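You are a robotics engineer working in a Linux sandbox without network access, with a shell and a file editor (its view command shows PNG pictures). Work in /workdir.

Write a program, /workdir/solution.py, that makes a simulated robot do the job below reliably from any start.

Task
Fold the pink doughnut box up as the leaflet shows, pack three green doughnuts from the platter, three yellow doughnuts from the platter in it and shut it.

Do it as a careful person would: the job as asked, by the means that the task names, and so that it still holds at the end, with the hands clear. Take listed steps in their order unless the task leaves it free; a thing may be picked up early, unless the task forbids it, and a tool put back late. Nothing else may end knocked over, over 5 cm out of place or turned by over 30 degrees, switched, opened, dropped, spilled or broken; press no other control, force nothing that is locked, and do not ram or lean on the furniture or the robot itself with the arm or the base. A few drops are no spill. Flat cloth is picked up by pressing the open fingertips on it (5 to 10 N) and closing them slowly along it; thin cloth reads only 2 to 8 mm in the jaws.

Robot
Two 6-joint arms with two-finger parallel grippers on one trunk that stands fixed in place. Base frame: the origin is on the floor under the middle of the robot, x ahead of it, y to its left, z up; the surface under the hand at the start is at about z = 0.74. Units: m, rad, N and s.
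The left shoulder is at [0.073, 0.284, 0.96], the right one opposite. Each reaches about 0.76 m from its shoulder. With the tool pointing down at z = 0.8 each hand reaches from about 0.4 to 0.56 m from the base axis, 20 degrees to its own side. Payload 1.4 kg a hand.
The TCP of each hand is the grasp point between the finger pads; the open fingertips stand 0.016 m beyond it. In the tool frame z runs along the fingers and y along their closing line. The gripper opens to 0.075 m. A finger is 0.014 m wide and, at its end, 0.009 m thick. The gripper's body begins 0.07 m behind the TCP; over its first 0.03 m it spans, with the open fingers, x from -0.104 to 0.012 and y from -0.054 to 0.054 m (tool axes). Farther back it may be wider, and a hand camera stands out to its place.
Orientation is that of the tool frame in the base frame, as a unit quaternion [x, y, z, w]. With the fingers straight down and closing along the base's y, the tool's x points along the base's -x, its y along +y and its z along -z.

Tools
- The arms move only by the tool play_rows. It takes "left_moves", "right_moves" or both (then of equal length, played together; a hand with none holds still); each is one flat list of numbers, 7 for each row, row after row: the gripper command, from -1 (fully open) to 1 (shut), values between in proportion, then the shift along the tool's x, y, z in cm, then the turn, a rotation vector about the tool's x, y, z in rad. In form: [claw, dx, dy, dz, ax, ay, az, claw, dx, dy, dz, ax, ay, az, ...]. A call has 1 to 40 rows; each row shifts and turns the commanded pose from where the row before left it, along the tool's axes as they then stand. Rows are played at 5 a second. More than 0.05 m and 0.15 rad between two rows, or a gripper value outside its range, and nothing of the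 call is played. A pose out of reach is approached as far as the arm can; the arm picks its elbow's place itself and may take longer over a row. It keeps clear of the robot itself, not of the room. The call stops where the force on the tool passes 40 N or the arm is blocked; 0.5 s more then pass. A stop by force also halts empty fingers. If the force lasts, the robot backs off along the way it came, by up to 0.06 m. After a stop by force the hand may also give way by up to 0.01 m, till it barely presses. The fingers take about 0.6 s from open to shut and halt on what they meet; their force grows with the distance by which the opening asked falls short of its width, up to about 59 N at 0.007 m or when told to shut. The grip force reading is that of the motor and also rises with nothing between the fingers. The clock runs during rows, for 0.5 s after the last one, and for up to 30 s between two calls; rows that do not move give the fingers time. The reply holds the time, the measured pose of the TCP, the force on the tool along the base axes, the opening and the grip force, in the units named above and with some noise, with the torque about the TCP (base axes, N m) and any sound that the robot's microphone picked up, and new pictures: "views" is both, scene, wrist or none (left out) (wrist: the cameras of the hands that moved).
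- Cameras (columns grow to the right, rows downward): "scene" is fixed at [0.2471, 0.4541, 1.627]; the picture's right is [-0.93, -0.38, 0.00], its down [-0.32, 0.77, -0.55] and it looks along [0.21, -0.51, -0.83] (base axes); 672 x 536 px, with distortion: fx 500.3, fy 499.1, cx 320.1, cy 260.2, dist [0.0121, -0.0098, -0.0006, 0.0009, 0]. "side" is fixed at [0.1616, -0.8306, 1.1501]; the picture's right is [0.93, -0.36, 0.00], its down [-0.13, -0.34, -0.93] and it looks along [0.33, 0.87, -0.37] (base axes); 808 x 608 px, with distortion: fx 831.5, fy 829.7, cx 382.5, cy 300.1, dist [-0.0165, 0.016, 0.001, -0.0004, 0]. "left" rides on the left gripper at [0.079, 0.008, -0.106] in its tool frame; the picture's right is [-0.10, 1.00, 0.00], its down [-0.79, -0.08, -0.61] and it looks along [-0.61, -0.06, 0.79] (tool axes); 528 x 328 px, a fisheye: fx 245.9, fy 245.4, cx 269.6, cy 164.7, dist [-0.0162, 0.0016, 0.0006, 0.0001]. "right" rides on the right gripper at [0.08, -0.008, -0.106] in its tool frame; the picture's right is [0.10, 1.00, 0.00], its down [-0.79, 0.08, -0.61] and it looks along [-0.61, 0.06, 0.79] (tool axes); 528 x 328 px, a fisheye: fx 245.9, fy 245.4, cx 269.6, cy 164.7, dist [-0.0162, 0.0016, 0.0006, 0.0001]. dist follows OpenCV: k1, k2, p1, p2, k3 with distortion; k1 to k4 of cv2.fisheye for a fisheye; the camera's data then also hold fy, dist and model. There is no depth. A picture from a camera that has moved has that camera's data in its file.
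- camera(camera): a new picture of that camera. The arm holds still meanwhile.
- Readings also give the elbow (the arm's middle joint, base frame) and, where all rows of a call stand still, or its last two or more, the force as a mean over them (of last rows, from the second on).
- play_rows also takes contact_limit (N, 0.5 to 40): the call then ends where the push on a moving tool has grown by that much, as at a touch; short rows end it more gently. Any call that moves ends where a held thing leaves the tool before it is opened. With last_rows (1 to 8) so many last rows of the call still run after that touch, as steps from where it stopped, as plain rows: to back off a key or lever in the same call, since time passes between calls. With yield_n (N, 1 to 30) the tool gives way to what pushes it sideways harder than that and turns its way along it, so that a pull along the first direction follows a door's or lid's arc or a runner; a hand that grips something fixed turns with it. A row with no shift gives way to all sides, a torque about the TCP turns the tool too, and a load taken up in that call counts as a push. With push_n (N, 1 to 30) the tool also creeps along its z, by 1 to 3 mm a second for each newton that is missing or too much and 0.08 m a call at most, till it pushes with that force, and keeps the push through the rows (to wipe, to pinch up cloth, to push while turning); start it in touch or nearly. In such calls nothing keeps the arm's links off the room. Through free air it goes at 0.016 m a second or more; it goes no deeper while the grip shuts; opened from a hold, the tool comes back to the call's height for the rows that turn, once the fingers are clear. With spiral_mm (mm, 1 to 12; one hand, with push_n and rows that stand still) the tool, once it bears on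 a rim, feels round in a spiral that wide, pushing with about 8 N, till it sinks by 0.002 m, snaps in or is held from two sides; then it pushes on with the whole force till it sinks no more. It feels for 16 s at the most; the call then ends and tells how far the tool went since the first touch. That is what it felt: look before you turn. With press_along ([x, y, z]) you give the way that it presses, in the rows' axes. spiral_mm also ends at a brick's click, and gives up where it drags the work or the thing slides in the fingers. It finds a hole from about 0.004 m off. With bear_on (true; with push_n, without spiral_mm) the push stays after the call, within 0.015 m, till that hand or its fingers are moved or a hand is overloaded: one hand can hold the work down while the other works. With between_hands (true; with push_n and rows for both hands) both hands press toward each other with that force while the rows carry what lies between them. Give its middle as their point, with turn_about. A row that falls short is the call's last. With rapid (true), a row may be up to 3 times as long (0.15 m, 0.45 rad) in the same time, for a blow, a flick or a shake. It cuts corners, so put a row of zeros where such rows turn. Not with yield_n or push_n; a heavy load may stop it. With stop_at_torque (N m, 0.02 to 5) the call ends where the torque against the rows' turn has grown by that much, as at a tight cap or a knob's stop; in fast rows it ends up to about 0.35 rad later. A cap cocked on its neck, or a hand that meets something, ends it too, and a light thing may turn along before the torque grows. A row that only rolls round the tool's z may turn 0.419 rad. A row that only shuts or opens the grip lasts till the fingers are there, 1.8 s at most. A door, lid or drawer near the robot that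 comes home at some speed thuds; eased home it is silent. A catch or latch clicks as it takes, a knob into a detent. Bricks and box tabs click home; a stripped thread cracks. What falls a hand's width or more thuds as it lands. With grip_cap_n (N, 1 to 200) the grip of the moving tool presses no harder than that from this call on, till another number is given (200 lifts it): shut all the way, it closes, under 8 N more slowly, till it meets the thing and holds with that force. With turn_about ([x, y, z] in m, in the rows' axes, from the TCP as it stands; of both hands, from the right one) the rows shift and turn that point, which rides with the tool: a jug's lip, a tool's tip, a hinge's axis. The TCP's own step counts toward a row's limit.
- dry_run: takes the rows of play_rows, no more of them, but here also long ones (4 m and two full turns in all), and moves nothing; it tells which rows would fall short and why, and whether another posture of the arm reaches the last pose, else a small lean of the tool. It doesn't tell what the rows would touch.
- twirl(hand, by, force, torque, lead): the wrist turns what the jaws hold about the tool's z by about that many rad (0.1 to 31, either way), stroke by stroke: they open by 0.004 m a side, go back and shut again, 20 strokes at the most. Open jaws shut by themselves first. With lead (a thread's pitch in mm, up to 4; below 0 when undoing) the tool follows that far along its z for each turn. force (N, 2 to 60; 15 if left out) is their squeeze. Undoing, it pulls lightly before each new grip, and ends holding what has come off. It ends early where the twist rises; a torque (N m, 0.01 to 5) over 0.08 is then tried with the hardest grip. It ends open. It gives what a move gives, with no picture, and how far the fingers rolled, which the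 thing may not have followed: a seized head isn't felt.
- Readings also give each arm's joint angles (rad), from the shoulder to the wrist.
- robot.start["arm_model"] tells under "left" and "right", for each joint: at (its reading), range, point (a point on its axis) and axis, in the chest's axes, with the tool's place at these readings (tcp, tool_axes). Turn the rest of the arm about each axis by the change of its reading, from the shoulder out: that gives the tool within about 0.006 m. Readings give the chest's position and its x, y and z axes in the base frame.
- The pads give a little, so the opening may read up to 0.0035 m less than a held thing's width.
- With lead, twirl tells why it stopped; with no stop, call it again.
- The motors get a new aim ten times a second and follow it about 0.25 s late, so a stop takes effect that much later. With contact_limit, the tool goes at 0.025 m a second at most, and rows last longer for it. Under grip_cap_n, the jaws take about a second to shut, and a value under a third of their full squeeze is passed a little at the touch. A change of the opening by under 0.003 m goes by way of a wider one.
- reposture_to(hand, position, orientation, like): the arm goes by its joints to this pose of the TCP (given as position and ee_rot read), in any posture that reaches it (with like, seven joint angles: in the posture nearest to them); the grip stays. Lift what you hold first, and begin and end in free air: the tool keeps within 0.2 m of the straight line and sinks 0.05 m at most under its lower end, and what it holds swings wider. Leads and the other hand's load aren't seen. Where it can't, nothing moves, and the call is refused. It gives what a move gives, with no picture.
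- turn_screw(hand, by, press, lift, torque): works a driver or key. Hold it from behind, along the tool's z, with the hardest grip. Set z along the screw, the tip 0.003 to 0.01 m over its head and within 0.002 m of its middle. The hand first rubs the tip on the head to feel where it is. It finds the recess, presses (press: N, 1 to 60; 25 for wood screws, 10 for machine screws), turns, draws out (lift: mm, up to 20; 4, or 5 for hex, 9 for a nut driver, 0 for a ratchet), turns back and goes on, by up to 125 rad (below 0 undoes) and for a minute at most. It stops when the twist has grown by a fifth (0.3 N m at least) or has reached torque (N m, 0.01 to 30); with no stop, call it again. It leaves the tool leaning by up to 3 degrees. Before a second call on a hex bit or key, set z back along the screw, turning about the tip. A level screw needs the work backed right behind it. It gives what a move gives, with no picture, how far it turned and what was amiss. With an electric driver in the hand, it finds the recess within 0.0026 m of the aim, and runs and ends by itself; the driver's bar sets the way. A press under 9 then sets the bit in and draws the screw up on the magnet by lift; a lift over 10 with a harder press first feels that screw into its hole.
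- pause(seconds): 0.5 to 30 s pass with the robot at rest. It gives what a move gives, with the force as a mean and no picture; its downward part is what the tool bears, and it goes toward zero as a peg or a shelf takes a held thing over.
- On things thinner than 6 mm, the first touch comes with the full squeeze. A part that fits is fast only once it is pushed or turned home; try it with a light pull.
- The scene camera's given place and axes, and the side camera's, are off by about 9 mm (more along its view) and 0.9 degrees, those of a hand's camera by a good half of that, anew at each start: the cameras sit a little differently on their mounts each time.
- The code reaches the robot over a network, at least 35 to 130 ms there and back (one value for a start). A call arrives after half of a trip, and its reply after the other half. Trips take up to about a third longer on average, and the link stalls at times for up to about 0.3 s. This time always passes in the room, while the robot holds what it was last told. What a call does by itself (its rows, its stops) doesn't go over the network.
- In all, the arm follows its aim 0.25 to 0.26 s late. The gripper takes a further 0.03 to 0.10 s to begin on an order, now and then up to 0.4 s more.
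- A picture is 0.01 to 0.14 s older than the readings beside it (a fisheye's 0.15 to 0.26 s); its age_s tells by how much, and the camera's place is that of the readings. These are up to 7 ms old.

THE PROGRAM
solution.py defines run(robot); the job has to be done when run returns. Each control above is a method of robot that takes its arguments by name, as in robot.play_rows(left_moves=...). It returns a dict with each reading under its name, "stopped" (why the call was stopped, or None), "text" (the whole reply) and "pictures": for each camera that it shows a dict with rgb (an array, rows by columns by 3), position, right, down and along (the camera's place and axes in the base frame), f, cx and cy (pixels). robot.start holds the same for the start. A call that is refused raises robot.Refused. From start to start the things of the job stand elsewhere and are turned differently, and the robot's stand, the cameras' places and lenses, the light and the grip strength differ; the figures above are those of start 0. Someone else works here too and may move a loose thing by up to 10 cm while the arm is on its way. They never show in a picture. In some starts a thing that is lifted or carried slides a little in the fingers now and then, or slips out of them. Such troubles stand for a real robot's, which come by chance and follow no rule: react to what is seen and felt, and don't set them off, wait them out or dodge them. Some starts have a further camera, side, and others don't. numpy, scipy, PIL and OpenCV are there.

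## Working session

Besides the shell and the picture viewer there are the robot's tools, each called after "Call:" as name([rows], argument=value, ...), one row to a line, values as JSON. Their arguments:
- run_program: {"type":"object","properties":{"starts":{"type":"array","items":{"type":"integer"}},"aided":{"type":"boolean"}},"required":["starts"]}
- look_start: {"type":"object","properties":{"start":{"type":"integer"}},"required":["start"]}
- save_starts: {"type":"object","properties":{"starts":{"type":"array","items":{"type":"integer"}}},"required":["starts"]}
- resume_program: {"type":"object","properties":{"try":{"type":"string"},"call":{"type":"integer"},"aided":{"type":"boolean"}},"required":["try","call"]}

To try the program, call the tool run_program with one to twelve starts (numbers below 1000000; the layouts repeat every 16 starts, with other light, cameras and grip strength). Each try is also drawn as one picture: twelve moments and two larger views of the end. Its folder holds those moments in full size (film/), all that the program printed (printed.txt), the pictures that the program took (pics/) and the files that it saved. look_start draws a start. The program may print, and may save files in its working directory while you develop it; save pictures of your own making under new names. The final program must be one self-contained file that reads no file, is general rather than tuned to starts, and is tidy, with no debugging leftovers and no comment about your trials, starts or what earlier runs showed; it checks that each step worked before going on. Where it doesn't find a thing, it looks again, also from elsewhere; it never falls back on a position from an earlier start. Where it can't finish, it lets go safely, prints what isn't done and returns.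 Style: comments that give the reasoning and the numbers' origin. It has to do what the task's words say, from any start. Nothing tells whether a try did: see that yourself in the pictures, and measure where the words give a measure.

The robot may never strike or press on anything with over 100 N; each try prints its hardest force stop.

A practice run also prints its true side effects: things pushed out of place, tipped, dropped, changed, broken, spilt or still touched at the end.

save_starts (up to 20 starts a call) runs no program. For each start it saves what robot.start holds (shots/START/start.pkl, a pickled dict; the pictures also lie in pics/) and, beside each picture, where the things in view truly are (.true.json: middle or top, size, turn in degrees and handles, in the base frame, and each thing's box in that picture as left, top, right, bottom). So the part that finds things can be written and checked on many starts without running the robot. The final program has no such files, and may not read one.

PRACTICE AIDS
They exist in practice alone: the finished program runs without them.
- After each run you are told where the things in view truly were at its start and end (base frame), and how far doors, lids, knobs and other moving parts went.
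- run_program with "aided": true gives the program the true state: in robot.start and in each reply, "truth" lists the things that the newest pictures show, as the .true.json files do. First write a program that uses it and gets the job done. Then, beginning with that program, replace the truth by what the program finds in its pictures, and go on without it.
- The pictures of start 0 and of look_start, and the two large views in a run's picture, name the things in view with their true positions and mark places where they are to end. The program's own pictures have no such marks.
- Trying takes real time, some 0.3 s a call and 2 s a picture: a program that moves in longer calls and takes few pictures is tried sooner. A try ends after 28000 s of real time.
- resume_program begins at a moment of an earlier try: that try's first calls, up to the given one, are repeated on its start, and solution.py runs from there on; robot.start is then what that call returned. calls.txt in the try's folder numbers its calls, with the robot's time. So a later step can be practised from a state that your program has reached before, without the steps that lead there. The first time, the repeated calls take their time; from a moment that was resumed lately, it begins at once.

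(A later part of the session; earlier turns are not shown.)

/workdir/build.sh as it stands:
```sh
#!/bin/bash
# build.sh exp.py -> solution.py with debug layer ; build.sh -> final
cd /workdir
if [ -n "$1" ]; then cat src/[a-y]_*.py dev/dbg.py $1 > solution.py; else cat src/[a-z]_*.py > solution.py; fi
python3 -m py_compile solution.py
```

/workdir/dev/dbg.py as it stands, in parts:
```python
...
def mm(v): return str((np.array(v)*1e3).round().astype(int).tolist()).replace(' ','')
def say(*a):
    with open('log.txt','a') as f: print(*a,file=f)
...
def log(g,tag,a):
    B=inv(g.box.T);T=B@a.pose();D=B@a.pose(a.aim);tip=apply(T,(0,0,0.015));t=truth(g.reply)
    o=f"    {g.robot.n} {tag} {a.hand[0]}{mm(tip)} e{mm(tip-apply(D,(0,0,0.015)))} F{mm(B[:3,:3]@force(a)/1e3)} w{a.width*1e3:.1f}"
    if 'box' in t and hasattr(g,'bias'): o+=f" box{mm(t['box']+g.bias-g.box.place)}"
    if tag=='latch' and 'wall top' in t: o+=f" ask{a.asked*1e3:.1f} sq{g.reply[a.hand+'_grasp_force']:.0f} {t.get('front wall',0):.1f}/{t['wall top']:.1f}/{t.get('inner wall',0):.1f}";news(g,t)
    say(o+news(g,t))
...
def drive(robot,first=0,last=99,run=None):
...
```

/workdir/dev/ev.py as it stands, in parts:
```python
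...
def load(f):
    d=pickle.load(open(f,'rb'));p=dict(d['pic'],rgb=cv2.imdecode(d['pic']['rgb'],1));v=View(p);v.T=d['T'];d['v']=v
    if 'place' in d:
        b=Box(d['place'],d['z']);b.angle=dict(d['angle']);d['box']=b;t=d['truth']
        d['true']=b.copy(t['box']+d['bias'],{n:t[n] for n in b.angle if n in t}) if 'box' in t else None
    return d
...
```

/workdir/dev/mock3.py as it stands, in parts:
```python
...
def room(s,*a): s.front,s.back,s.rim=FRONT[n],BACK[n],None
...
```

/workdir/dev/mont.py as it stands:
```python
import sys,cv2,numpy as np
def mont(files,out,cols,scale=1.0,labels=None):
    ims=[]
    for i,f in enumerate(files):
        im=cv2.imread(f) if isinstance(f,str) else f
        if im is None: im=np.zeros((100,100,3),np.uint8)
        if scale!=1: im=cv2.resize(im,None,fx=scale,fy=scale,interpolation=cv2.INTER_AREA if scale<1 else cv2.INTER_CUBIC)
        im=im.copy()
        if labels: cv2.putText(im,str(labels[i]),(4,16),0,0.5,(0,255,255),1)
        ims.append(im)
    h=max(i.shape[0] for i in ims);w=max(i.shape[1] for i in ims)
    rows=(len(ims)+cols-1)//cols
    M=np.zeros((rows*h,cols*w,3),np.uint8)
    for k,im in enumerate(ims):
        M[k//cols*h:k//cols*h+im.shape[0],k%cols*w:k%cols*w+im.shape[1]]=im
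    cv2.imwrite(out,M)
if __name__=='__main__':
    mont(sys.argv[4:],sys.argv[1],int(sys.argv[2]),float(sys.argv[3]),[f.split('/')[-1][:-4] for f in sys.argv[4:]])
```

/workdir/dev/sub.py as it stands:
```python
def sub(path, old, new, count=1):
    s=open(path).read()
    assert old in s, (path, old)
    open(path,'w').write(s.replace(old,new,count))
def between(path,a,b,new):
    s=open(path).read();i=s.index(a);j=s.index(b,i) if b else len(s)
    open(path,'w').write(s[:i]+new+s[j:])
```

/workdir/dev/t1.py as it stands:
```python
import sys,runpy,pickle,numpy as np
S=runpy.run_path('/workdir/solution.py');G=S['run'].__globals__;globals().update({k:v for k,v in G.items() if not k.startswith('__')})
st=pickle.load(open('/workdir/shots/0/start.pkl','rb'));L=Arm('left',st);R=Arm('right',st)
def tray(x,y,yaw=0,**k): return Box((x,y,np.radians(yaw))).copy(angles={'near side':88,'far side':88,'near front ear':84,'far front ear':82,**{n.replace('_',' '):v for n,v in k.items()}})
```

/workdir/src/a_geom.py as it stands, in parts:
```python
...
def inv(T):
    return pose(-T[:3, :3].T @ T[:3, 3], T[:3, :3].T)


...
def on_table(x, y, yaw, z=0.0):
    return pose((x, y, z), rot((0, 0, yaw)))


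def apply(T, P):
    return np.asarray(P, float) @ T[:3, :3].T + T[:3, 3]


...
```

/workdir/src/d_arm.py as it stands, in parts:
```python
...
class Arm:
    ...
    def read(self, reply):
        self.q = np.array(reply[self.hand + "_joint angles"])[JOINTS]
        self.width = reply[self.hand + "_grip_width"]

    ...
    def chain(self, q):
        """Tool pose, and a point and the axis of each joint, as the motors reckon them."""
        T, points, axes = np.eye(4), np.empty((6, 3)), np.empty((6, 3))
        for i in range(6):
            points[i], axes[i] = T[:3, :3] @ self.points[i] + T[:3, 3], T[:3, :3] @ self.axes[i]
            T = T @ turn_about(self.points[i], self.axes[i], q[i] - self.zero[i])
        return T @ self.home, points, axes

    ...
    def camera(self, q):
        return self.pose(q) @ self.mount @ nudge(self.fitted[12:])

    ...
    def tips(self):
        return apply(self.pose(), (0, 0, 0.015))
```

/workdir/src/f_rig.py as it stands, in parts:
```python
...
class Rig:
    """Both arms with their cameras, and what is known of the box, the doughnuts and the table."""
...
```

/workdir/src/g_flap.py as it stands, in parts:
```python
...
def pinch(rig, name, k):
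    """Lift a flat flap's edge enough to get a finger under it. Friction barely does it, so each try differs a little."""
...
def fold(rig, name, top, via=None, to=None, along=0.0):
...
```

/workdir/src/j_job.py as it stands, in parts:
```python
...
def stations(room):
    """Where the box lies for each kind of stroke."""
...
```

```bash
cd /workdir; python3 - <<'E'
import sys; sys.path.insert(0,'dev')
import pickle, cv2, numpy as np, glob
from mont import mont
d=pickle.load(open('runs/087_start176/room.pkl','rb'))
ims=[cv2.imdecode(v['rgb'],1)[...,::-1] for v in d['views']]
mont(ims[:9],'view/m.png',3,0.9,list(range(9)))
fs=sorted(glob.glob('runs/087_start171/film/*.png'))
print(fs); print(sorted(glob.glob('runs/087_start171/look*.pkl'))[:14])
ims=[fs[3],fs[4]]
for n in (47,50,53):
    try:
        d=pickle.load(open(f'runs/087_start171/look{n:03d}.pkl','rb')); ims.append(cv2.imdecode(d['pic']['rgb'],1)[...,::-1])
    except Exception as e: print(e)
mont(ims,'view/m2.png',2,1.0)
E
ls runs/087_start171/pics | head -70 | tr '\n' ' '
```

```text
['runs/087_start171/film/00_0s.png', 'runs/087_start171/film/01_35s.png', 'runs/087_start171/film/02_73s.png', 'runs/087_start171/film/03_101s.png', 'runs/087_start171/film/04_130s.png', 'runs/087_start171/film/05_169s.png', 'runs/087_start171/film/06_228s.png', 'runs/087_start171/film/07_298s.png', 'runs/087_start171/film/08_378s.png', 'runs/087_start171/film/09_467s.png', 'runs/087_start171/film/10_612s.png', 'runs/087_start171/film/11_664s.png']
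['runs/087_start171/look018.pkl', 'runs/087_start171/look020.pkl', 'runs/087_start171/look021.pkl', 'runs/087_start171/look023.pkl', 'runs/087_start171/look024.pkl', 'runs/087_start171/look030.pkl', 'runs/087_start171/look031.pkl', 'runs/087_start171/look033.pkl', 'runs/087_start171/look034.pkl', 'runs/087_start171/look039.pkl', 'runs/087_start171/look040.pkl', 'runs/087_start171/look046.pkl', 'runs/087_start171/look047.pkl', 'runs/087_start171/look053.pkl']
[Errno 2] No such file or directory: 'runs/087_start171/look050.pkl'
000_left.json 000_left.png 000_right.json 000_right.png 000_scene.json 000_scene.png 000_side.json 000_side.png 002_left.json 002_left.png 003_left.json 003_left.png 005_left.json 005_left.png 006_left.json 006_left.png 008_left.json 008_left.png 010_left.json 010_left.png 011_left.json 011_left.png 014_right.json 014_right.png 016_right.json 016_right.png 017_right.json 017_right.png 019_right.json 019_right.png 023_right.json 023_right.png 024_right.json 024_right.png 027_left.json 027_left.png 031_left.json 031_left.png 032_left.json 032_left.png 035_left.json 035_left.png 037_left.json 037_left.png 045_left.json 045_left.png 047_left.json 047_left.png 050_left.json 050_left.png 052_left.json 052_left.png 059_left.json 059_left.png 061_left.json 061_left.png 069_left.json 069_left.png 070_left.json 070_left.png 074_left.json 074_left.png 078_left.json 078_left.png 079_left.json 079_left.png 086_left.json 086_left.png 087_left.json 087_left.png 
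```

View /workdir/view/m.png

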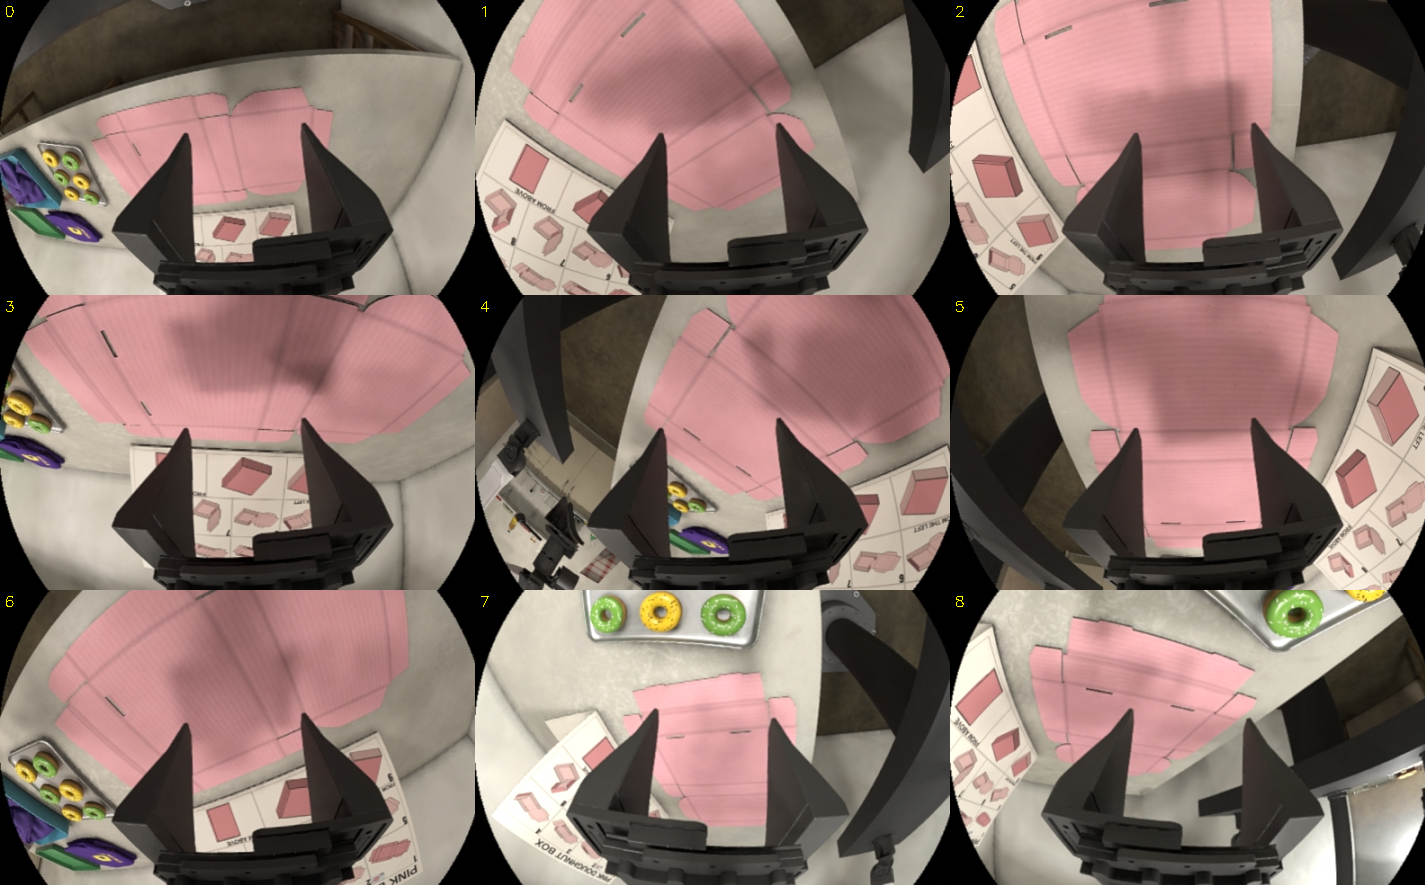

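View /workdir/view/m2.png

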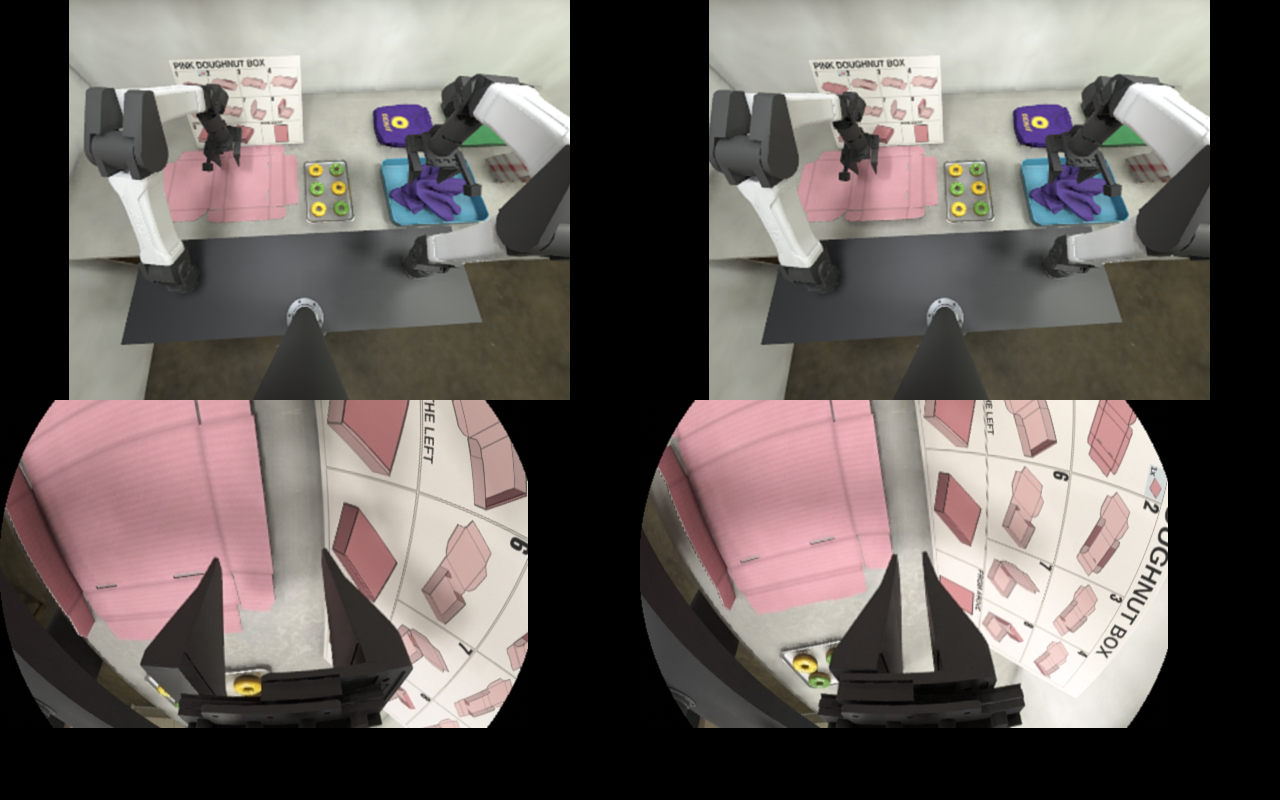

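```bash
cd /workdir; sed -n '1,/DONE 1/p' runs/085_start123/log.txt | cut -c1-150; python3 - <<'E'
import sys; sys.path.insert(0,'dev')
import pickle, cv2, numpy as np, glob, json
from mont import mont
fs=sorted(glob.glob('runs/087_start171/pics/*_left.png'))
print([f.split('/')[-1][:3] for f in fs][:40])
sel=fs[20:26]
mont(sel+['runs/087_start171/film/06_228s.png','runs/087_start171/film/07_298s.png','runs/087_start171/film/08_378s.png'],'view/m.png',3,1.0,[f.split('/')[-1] for f in sel]+[228,298,378])
E
```

```text
  room 0.146/0.146 0.512/0.512 misfits [0.5 0.9 0.8 0.5 1.  0.5 0.8 0.7 0.8 0.8 0.2] z0.7403
    nuts 15 5 in true
    nuts 16 6 in true
DONE 0 prepare call 17 t78 cpu21
  17 slide  at[363,193,23]
  20 slide  at[381,193,22]
  23 slide  at[389,191,28]
  TXT 30 stopped in row 7 (left hand): the force on the tool passed its li
    30 pinch l[-131,1,5] e[0,0,0] F[0,0,0] w63.1 box[0,-1,8]
    look 33 0.81 dns=3
  26 pinch ns>0 at[390,190,33]
    look 41 0.86 ns12/17 dns=4
  33 pinch ns>12 at[387,192,36] ns=17
  41 slide  at[395,190,32]
    look 50 0.93 ns91/88
  44 fold ns>91 at[338,273,-20] ns=88 nbe=-16 nfe=-16
    look 57 0.97 dfs=4
  50 pinch fs>16 at[334,269,-28] fs=17
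  57 fold fs>89 at[389,279,3] fs=90 ffe=-20 fbe=-21
DONE 1 fold_sides call 63 t250 cpu48
['000', '002', '003', '005', '006', '008', '010', '011', '027', '031', '032', '035', '037', '045', '047', '050', '052', '059', '061', '069', '070', '074', '078', '079', '086', '087', '091', '094', '095', '102', '104', '108', '111', '112', '119', '120', '124', '127', '128', '132']
```

View /workdir/view/m.png

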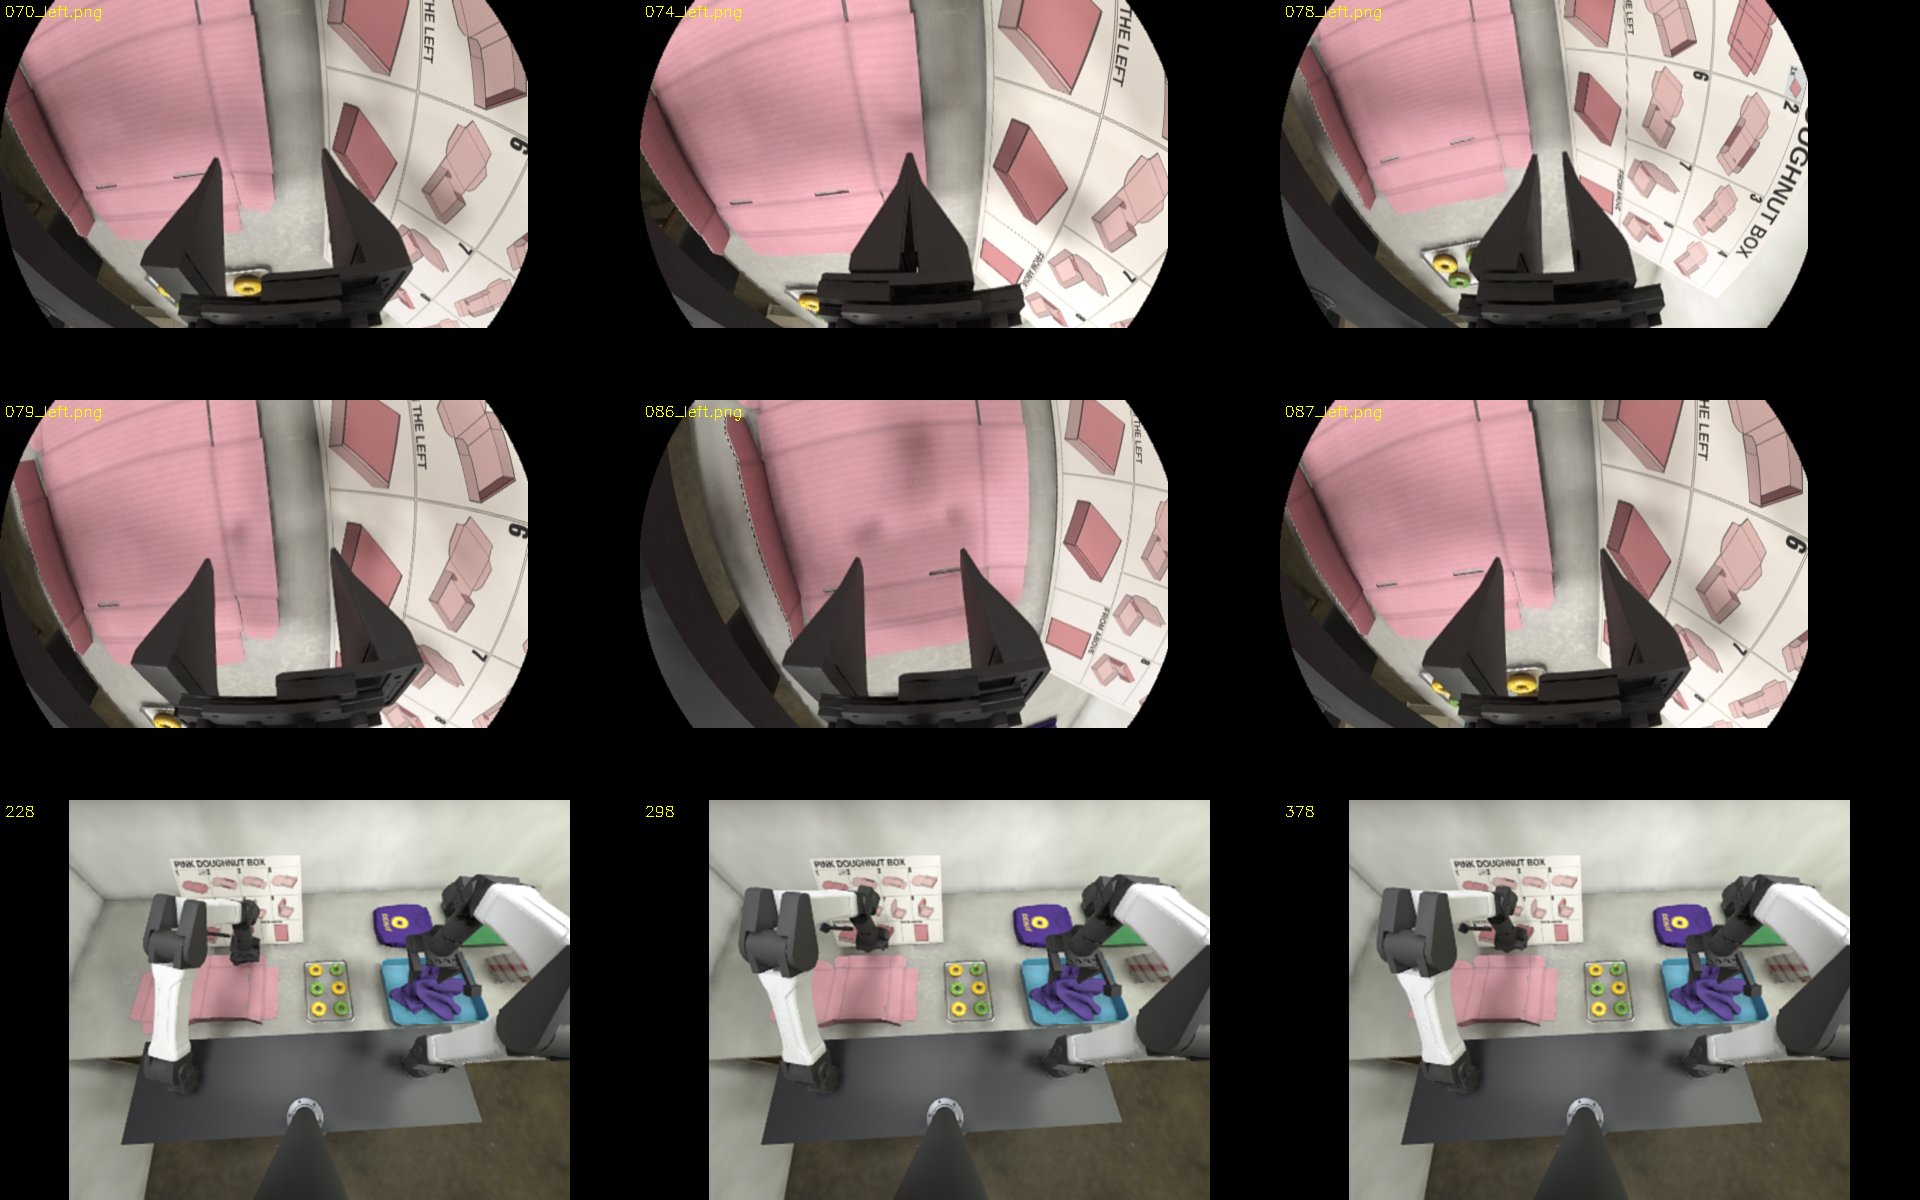

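```bash
cd /workdir; cat > exp/y.py <<'E'
OVERRIDE=False;PEEK=set()
_send=Rig.send
def send(g,rows,rest=0,picture=False,**k):
    ok=_send(g,rows,rest,picture,**k);a=g.left
    if STACK[-1:]==['fold']:
        log(g,'send',a);say('      q',a.q,'q-cmd',a.q-a.command,'F',g.reply['left_contact_force'],'pos',g.reply['left_position'],'cmdpos',a.chain(a.command)[0][:3,3])
        if a.tips()[2]<0.82:
            for c in('scene','side'):
                try: cv2.imwrite(f'{c}{g.robot.n}.png',g.robot.camera(camera=c)['pictures'][c]['rgb'][...,::-1])
                except Exception as e: say(e)
    return ok
Rig.send=send
def fs(g):
    at=stations(g.room);fold(g,'far side',152,via=at["near front ear"], to=at["near front ear"])
STEPS=(STEPS[0],('x',fs))
def run(robot):
    drive(robot,1,1,'087_start171')
E
./build.sh exp/y.py; sed -n '40,52p' runs/087_start171/calls.txt
```

```text
40 180.9 s play_rows
41 183.3 s play_rows
42 184.8 s play_rows
43 186.9 s play_rows
44 187.8 s play_rows
45 193.4 s play_rows
46 198.3 s play_rows
47 203.8 s play_rows
48 206.7 s play_rows
49 210.5 s play_rows
50 210.6 s camera
51 212.5 s play_rows
52 215.2 s play_rows
```

Call:
resume_program(try="087_start171", call=46, aided=true)

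```text
start 171: the program ran to its end; ended at 222 s after 21 calls; force stops 0; side effects: none; picture: runs/088_start171/film.png
truly, at the start (base frame, m): pink doughnut box middle [0.334, 0.189, 0.741], turned 0.0 degrees; green doughnut middle [0.349, -0.064, 0.755], turned 123.0 degrees; pink doughnut box inside top [0.334, 0.191, 0.743], turned 0.0 degrees; green doughnut middle [0.426, -0.142, 0.755], turned -90.0 degrees; green doughnut middle [0.27, -0.142, 0.755], turned -166.0 degrees; yellow doughnut middle [0.271, -0.064, 0.755], turned -95.0 degrees; yellow doughnut middle [0.348, -0.142, 0.755], turned 52.0 degrees; yellow doughnut middle [0.427, -0.064, 0.755], turned -19.0 degrees; platter middle [0.348, -0.103, 0.746], turned 90.0 degrees; pink doughnut box front wall middle [0.334, 0.083, 0.741], turned to -0.0 degrees (shut 90.0, open 0.0); pink doughnut box right side middle [0.468, 0.189, 0.741], turned to 0.0 degrees (shut 90.0, open 0.0); pink doughnut box wall top middle [0.334, 0.055, 0.741], turned to -0.0 degrees (shut 90.0, open 0.0); pink doughnut box back wall middle [0.334, 0.295, 0.741], turned to -0.0 degrees (shut 90.0, open 0.0); pink doughnut box inner wall middle [0.334, 0.028, 0.741], turned to -0.0 degrees (shut 90.0, open 0.0); pink doughnut box right front ear middle [0.467, 0.081, 0.741], turned to -0.0 degrees (shut 90.0, open 0.0); pink doughnut box left side middle [0.2, 0.189, 0.741], turned to 0.0 degrees (shut 90.0, open 0.0)
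truly, at the end (base frame, m): pink doughnut box middle [0.353, 0.261, 0.742], turned -2.0 degrees; green doughnut middle [0.349, -0.064, 0.755], turned 123.0 degrees; pink doughnut box inside top [0.353, 0.263, 0.743], turned -2.0 degrees; green doughnut middle [0.426, -0.142, 0.755], turned -90.0 degrees; green doughnut middle [0.27, -0.142, 0.755], turned -166.0 degrees; yellow doughnut middle [0.271, -0.064, 0.755], turned -95.0 degrees; yellow doughnut middle [0.348, -0.142, 0.755], turned 52.0 degrees; yellow doughnut middle [0.427, -0.064, 0.755], turned -19.0 degrees; purple t-shirt middle [0.325, -0.473, 0.77]; pink doughnut box left back ear middle [0.24, 0.371, 0.766], turned to -14.6 degrees (shut 90.0, open 0.0); washing basket middle [0.32, -0.465, 0.762], turned -90.0 degrees; pink doughnut box left lid wing middle [0.239, 0.477, 0.742], turned to 0.2 degrees (shut 90.0, open 0.0); pink doughnut box lid middle [0.362, 0.469, 0.742], turned to 0.0 degrees (shut 90.0, open 0.0); pink doughnut box back wall middle [0.357, 0.368, 0.742], turned to -0.0 degrees (shut 90.0, open 0.0); pink doughnut box lid flap middle [0.366, 0.565, 0.742], turned to 0.0 degrees (shut 90.0, open 0.0); pink doughnut box left side middle [0.243, 0.266, 0.766], turned to 87.3 degrees (shut 90.0, open 0.0)
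truly, parts that move: pink doughnut box front wall turns from 90 (shut) to 0 (open) degrees: -0 at the start, -0 to 1 on the way, 0.2 at the end; pink doughnut box right side turns from 90 (shut) to 0 (open) degrees: 0 at the start, 0 to 3.7 on the way, -0 at the end; pink doughnut box wall top turns from 90 (shut) to 0 (open) degrees: -0 at the start, -0 to -0 on the way, -0 at the end; pink doughnut box back wall turns from 90 (shut) to 0 (open) degrees: -0 at the start, -0.1 to 0.1 on the way, -0 at the end; pink doughnut box inner wall turns from 90 (shut) to 0 (open) degrees: -0 at the start, -0 to -0 on the way, -0 at the end; pink doughnut box right front ear turns from 90 (shut) to 0 (open) degrees: -0 at the start, -0 to 1.1 on the way, 0.9 at the end; pink doughnut box left side turns from 90 (shut) to 0 (open) degrees: 0 at the start, 0 to 148.9 on the way, 87.3 at the end; pink doughnut box left back ear turns from 90 (shut) to 0 (open) degrees: 0 at the start, -31.8 to 0.3 on the way, -14.6 at the end
ALL DONE
```

```bash
cd /workdir; cut -c1-230 runs/088_start171/log.txt; ls runs/088_start171
```

```text
state [344,263,-17] {'ns': 88, 'nbe': -15}
    23 send l[128,-2,60] e[-1,-2,-2] F[0,0,2] w75.1 box[0,0,0]
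      q [ 0.22   0.759  1.428  0.96   1.571 -1.417] q-cmd [-0.001 -0.011 -0.008  0.008  0.001  0.005] F [0.7, 0.0, 0.5] pos [0.4872, 0.2487, 0.8185] cmdpos [0.485 0.249 0.812]
    26 send l[127,-2,2] e[-2,-2,0] F[-1,0,6] w74.9 box[2,1,0]
      q [ 0.223  0.86   1.504  0.784  1.569 -1.408] q-cmd [-0.001 -0.034 -0.014  0.021  0.014 -0.001] F [-1.3, 0.2, 5.2] pos [0.4843, 0.2479, 0.7585] cmdpos [0.477 0.247 0.742]
    29 send l[111,-2,40] e[0,-2,-10] F[0,1,-2] w0.0 box[-2,1,0]
      q [ 0.227  0.721  1.585  0.827  1.562 -1.405] q-cmd [-0.005  0.009  0.007 -0.003  0.003 -0.007] F [0.2, 0.0, -1.0] pos [0.4699, 0.2482, 0.798] cmdpos [0.472 0.245 0.803]
    32 no card sq44 l[111,-2,40] e[0,-2,-10] F[0,1,-2] w0.0 box[-2,1,0]
    33 send l[109,-2,37] e[-2,0,-3] F[0,0,1] w14.8 box[-2,1,0]
      q [ 0.227  0.723  1.592  0.824  1.56  -1.405] q-cmd [-0.    -0.008 -0.004  0.002  0.005 -0.003] F [-0.5, 0.0, 0.8] pos [0.4678, 0.2491, 0.7954] cmdpos [0.465 0.248 0.791]
    36 send l[113,-1,130] e[0,1,0] F[0,1,-2] w14.8 box[-2,1,0]
      q [ 0.222  0.604  1.398  1.136  1.56  -1.407] q-cmd [ 0.001  0.017  0.004 -0.002  0.004  0.002] F [0.9, -0.3, -0.6] pos [0.4703, 0.25, 0.8888] cmdpos [0.472 0.249 0.896]
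    look 37 0.88 dfs=4
  22 fold fs>1 at[339,262,-24]
DONE 1 fs call 37 t216 cpu6
calls.txt
film
film.png
log.txt
look025.pkl
look037.pkl
pics
printed.txt
scene23.png
scene26.png
scene29.png
scene33.png
side24.png
side27.png
side30.png
side34.png
solution.py
state1.pkl
```

```bash
cd /workdir; python3 - <<'E'
import sys; sys.path.insert(0,'dev')
from sub import *
sub('exp/y.py','''at=stations(g.room);fold(g,'far side',152,via=at["near front ear"], to=at["near front ear"])''','''at=stations(g.room)
    for k in range(4):
        if g.box.angle['far side']<13: pinch(g,'far side',k)
    fold(g,'far side',152,via=at["near front ear"], to=at["near front ear"])''')
sub('exp/y.py','''        if a.tips()[2]<0.82:''','''        say('      ',g.reply['text'][:0],'rows',len(rows[a]))
        if a.tips()[2]<0.82 and a.asked==0 and a.width<0.001:''')
E
./build.sh exp/y.py; python3 - <<'E'
exec(open('dev/t1.py').read())
for n in (47,61,96,103):
    d=pickle.load(open(f'runs/087_start171/look{n:03d}.pkl','rb'))
    T=d['T']@inv(d['mount']); print(n,mm(apply(inv(on_table(*d['place'],d['z']))@T,(0,0,0.015))),T[:3,:3].round(2).tolist(),d['width'])
E
```

```text
47 [156,9,92] [[0.02, 1.0, 0.08], [1.0, -0.02, 0.01], [0.01, 0.08, -1.0]] 0.0638
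61 [157,7,94] [[0.01, 1.0, 0.08], [1.0, -0.01, 0.01], [0.01, 0.08, -1.0]] 0.0617
96 [164,8,102] [[0.02, 1.0, 0.1], [1.0, -0.03, 0.01], [0.01, 0.1, -1.0]] 0.054
103 [163,8,100] [[0.03, 1.0, 0.09], [1.0, -0.03, 0.01], [0.01, 0.09, -1.0]] 0.054
```

Call:
resume_program(try="087_start171", call=46, aided=true)

```text
start 171: the program ran to its end; ended at 256 s after 19 calls; force stops 0; side effects: none; picture: runs/089_start171/film.png
truly, at the start (base frame, m): pink doughnut box middle [0.334, 0.189, 0.741], turned 0.0 degrees; green doughnut middle [0.349, -0.064, 0.755], turned 123.0 degrees; pink doughnut box inside top [0.334, 0.191, 0.743], turned 0.0 degrees; green doughnut middle [0.426, -0.142, 0.755], turned -90.0 degrees; green doughnut middle [0.27, -0.142, 0.755], turned -166.0 degrees; yellow doughnut middle [0.271, -0.064, 0.755], turned -95.0 degrees; yellow doughnut middle [0.348, -0.142, 0.755], turned 52.0 degrees; yellow doughnut middle [0.427, -0.064, 0.755], turned -19.0 degrees; platter middle [0.348, -0.103, 0.746], turned 90.0 degrees; pink doughnut box front wall middle [0.334, 0.083, 0.741], turned to -0.0 degrees (shut 90.0, open 0.0); pink doughnut box right side middle [0.468, 0.189, 0.741], turned to 0.0 degrees (shut 90.0, open 0.0); pink doughnut box wall top middle [0.334, 0.055, 0.741], turned to -0.0 degrees (shut 90.0, open 0.0); pink doughnut box back wall middle [0.334, 0.295, 0.741], turned to -0.0 degrees (shut 90.0, open 0.0); pink doughnut box inner wall middle [0.334, 0.028, 0.741], turned to -0.0 degrees (shut 90.0, open 0.0); pink doughnut box right front ear middle [0.467, 0.081, 0.741], turned to -0.0 degrees (shut 90.0, open 0.0); pink doughnut box left side middle [0.2, 0.189, 0.741], turned to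 0.0 degrees (shut 90.0, open 0.0)
truly, at the end (base frame, m): pink doughnut box middle [0.409, 0.277, 0.742], turned -1.0 degrees; green doughnut middle [0.349, -0.064, 0.755], turned 123.0 degrees; pink doughnut box inside top [0.409, 0.279, 0.743], turned -1.0 degrees; green doughnut middle [0.426, -0.142, 0.755], turned -90.0 degrees; green doughnut middle [0.27, -0.142, 0.755], turned -166.0 degrees; yellow doughnut middle [0.271, -0.064, 0.755], turned -95.0 degrees; yellow doughnut middle [0.348, -0.142, 0.755], turned 52.0 degrees; yellow doughnut middle [0.427, -0.064, 0.755], turned -19.0 degrees; pink doughnut box left back ear middle [0.294, 0.384, 0.766], turned to -14.6 degrees (shut 90.0, open 0.0); purple t-shirt middle [0.325, -0.473, 0.77]; pink doughnut box left lid wing middle [0.29, 0.49, 0.742], turned to 0.2 degrees (shut 90.0, open 0.0); washing basket middle [0.32, -0.465, 0.762], turned -90.0 degrees; pink doughnut box lid middle [0.413, 0.484, 0.741], turned to 0.1 degrees (shut 90.0, open 0.0); pink doughnut box back wall middle [0.411, 0.383, 0.742], turned to -0.1 degrees (shut 90.0, open 0.0); pink doughnut box left side middle [0.299, 0.279, 0.766], turned to 87.0 degrees (shut 90.0, open 0.0); pink doughnut box lid flap middle [0.415, 0.581, 0.742], turned to 0.0 degrees (shut 90.0, open 0.0)
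truly, parts that move: pink doughnut box front wall turns from 90 (shut) to 0 (open) degrees: -0 at the start, -0 to 0.3 on the way, 0.1 at the end; pink doughnut box right side turns from 90 (shut) to 0 (open) degrees: 0 at the start, 0 to 152 on the way, 89.6 at the end; pink doughnut box wall top turns from 90 (shut) to 0 (open) degrees: -0 at the start, -0 to -0 on the way, 0 at the end; pink doughnut box back wall turns from 90 (shut) to 0 (open) degrees: -0 at the start, -0.1 to 0.1 on the way, -0.1 at the end; pink doughnut box inner wall turns from 90 (shut) to 0 (open) degrees: -0 at the start, -0 to -0 on the way, -0 at the end; pink doughnut box right front ear turns from 90 (shut) to 0 (open) degrees: -0 at the start, -43.8 to 1 on the way, -20.6 at the end; pink doughnut box left side turns from 90 (shut) to 0 (open) degrees: 0 at the start, 0 to 87.5 on the way, 87 at the end; pink doughnut box left back ear turns from 90 (shut) to 0 (open) degrees: -14.6 at the start, -14.6 to -14.6 on the way, -14.6 at the end
ALL DONE
```

```bash
cd /workdir; python3 - <<'E'
exec(open('dev/t1.py').read())
import glob
for r in ('087_start171','089_start171','085_start123'):
  print(r)
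  for f in sorted(glob.glob(f'runs/{r}/look*.pkl'))[:22 if '087' in r else 17]:
    d=pickle.load(open(f,'rb'))
    T=d['T']@inv(d['mount']); print(f[-7:-4],mm(apply(inv(on_table(*d['place'],d['z']))@T,(0,0,0.015))),'z',T[:3,2].round(2),'x',T[:3,0].round(2),d['width'],list(d['ranges']))
E
cut -c1-200 runs/089_start171/log.txt
```

```text
087_start171
018 [-12,49,70] z [-0.01 -0.01 -1.  ] x [-1.   -0.02  0.01] 0.06 []
020 [22,52,73] z [-0. -0. -1.] x [-1.   -0.01  0.  ] 0.06 []
021 [-12,52,70] z [-0.01 -0.   -1.  ] x [-1.   -0.02  0.01] 0.06 []
023 [5,51,73] z [-0.   -0.01 -1.  ] x [-1.   -0.01  0.  ] 0.06 []
024 [-131,-11,62] z [ 0.04 -0.16 -0.99] x [ 0.02 -0.99  0.16] 0.0749 []
030 [-7,-8,80] z [ 0.   -0.15 -0.99] x [ 0.02 -0.99  0.15] 0.0748 ['near side']
031 [-12,54,70] z [-0.    0.01 -1.  ] x [-1.   -0.01  0.  ] 0.0601 []
033 [3,54,73] z [-0.  0. -1.] x [-1.  0.  0.] 0.0601 []
034 [-135,-10,58] z [ 0.04  0.01 -1.  ] x [ 0.02 -1.   -0.01] 0.0639 []
039 [-108,-12,108] z [ 0.01 -0.01 -1.  ] x [-0.01 -1.    0.01] 0.0294 ['near side']
040 [129,12,63] z [-0.03  0.16 -0.99] x [0.03 0.99 0.16] 0.075 []
046 [31,7,95] z [ 0.14  0.16 -0.98] x [0.   0.99 0.16] 0.0746 ['far side']
047 [156,9,92] z [ 0.08  0.01 -1.  ] x [0.02 1.   0.01] 0.0638 []
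053 [153,3,186] z [ 0.23  0.01 -0.97] x [0.02 1.   0.01] 0.0149 ['far side']
054 [150,10,96] z [ 0.09  0.22 -0.97] x [0.01 0.97 0.23] 0.0746 []
060 [24,-2,104] z [ 0.14  0.21 -0.97] x [-0.    0.98  0.21] 0.0617 ['far side']
061 [157,7,94] z [ 0.08  0.01 -1.  ] x [0.01 1.   0.01] 0.0617 []
067 [152,0,183] z [ 0.22  0.01 -0.97] x [-0.01  1.    0.01] 0.0151 ['far side']
068 [146,-29,95] z [ 0.08 -0.15 -0.98] x [-0.01 -0.99  0.15] 0.0751 []
074 [20,-22,102] z [ 0.14 -0.14 -0.98] x [-0.   -0.99  0.14] 0.0637 ['far side']
075 [160,8,97] z [ 0.08  0.02 -1.  ] x [0.01 1.   0.02] 0.0535 []
081 [153,3,183] z [ 0.22  0.02 -0.97] x [0.02 1.   0.02] 0.0146 ['far side']
089_start171
023 [127,10,62] z [-0.04  0.16 -0.99] x [0.03 0.99 0.16] 0.0751 []
029 [8,10,80] z [ 0.01  0.16 -0.99] x [0.02 0.99 0.16] 0.0746 ['far side']
030 [131,11,57] z [-0.06  0.   -1.  ] x [0.03 1.   0.  ] 0.0635 []
035 [112,11,108] z [ 0.  0. -1.] x [ 0.  1. -0.] 0.0297 ['far side']
085_start123
018 [-9,54,69] z [-0.  0. -1.] x [-1.   -0.02  0.  ] 0.06 []
020 [30,59,71] z [ 0.01  0.01 -1.  ] x [-1.   -0.02 -0.01] 0.06 []
021 [-5,56,70] z [ 0.01  0.01 -1.  ] x [-1.   -0.03 -0.01] 0.06 []
023 [15,59,71] z [ 0.01  0.01 -1.  ] x [-1.   -0.03 -0.01] 0.06 []
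024 [-5,58,70] z [ 0.01  0.01 -1.  ] x [-1.   -0.03 -0.01] 0.06 []
026 [10,58,71] z [ 0.01  0.   -1.  ] x [-1.   -0.02 -0.01] 0.06 []
027 [-136,-3,58] z [ 0.03 -0.15 -0.99] x [ 0.02 -0.99  0.15] 0.075 []
033 [-139,3,92] z [ 0.02 -0.14 -0.99] x [ 0.02 -0.99  0.14] 0.0748 ['near side']
035 [-135,-4,58] z [ 0.03 -0.19 -0.98] x [ 0.03 -0.98  0.19] 0.0748 []
041 [-12,-2,76] z [-0.   -0.19 -0.98] x [ 0.04 -0.98  0.19] 0.0744 ['near side']
042 [-6,57,67] z [ 0.    0.01 -1.  ] x [-1.   -0.04 -0.  ] 0.0601 []
044 [8,57,70] z [ 0.01  0.01 -1.  ] x [-1.   -0.02 -0.01] 0.0601 []
045 [-141,-2,55] z [ 0.04  0.01 -1.  ] x [ 0.03 -1.   -0.01] 0.0642 []
050 [-111,-6,107] z [-0.01  0.   -1.  ] x [ 0. -1. -0.] 0.0296 ['near side']
051 [132,2,60] z [-0.03  0.15 -0.99] x [0.02 0.99 0.15] 0.075 []
057 [12,0,77] z [ 0.01  0.15 -0.99] x [0.02 0.99 0.15] 0.0749 ['far side']
058 [136,4,57] z [-0.05 -0.01 -1.  ] x [ 0.02  1.   -0.01] 0.064 []
state [344,263,-17] {'ns': 88, 'nbe': -15}
    look 29 0.98 nfe0/-14 dfs=4
  22 pinch fs>18 at[338,258,-24] ns=87 fs=17 nfe=-14 nbe=-15
    30 send l[128,1,58] e[-3,1,-4] F[0,0,2] w63.5 box[1,3,7]
      q [ 0.232  0.745  1.464  0.939  1.573 -1.41 ] q-cmd [ 0.003 -0.013  0.006 -0.003  0.004  0.002] F [-3.2, 0.0, 1.5] pos [0.4817, 0.2455, 0.816] cmdpos [0.481 0.246 0.812]
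        rows 12
    31 send l[129,0,1] e[-2,0,-1] F[-1,-1,6] w63.3 box[1,1,3]
      q [ 0.223  0.857  1.517  0.773  1.566 -1.414] q-cmd [ 0.001 -0.033 -0.01   0.015  0.011  0.002] F [-2.3, -1.4, 6.8] pos [0.4834, 0.2473, 0.7579] cmdpos [0.477 0.248 0.742]
        rows 6
    32 send l[119,-3,36] e[8,-3,-1] F[0,0,1] w2.0 box[10,1,3] fs=88
      q [ 0.237  0.719  1.607  0.782  1.573 -1.403] q-cmd [-0.002 -0.002 -0.013  0.003  0.014 -0.008] F [2.6, -0.5, 1.7] pos [0.4727, 0.2453, 0.7939] cmdpos [0.468 0.243 0.79 ]
        rows 15
    34 send l[129,21,18] e[-2,-1,0] F[2,0,2] w1.5 box[55,21,21] fs=152 ffe=-44 fbe=-44
      q [ 0.276  0.887  2.616 -1.487  1.806 -1.471] q-cmd [-0.001 -0.021 -0.009 -0.061  0.001 -0.005] F [0.2, 0.2, 5.2] pos [0.4626, 0.2708, 0.7749] cmdpos [0.449 0.274 0.754]
        rows 56
    35 send l[163,23,108] e[2,0,1] F[0,0,-1] w29.7 box[58,19,21] fs=90 ffe=-21 fbe=-21
      q [ 0.164  0.752  1.239  1.1    1.583 -1.449] q-cmd [ 0.002  0.022 -0.01   0.005  0.004  0.006] F [0.2, -0.6, -1.2] pos [0.5162, 0.2703, 0.8678] cmdpos [0.517 0.271 0.875]
        rows 22
  29 fold fs>91 at[396,279,3]
DONE 1 fs call 35 t248 cpu10
```

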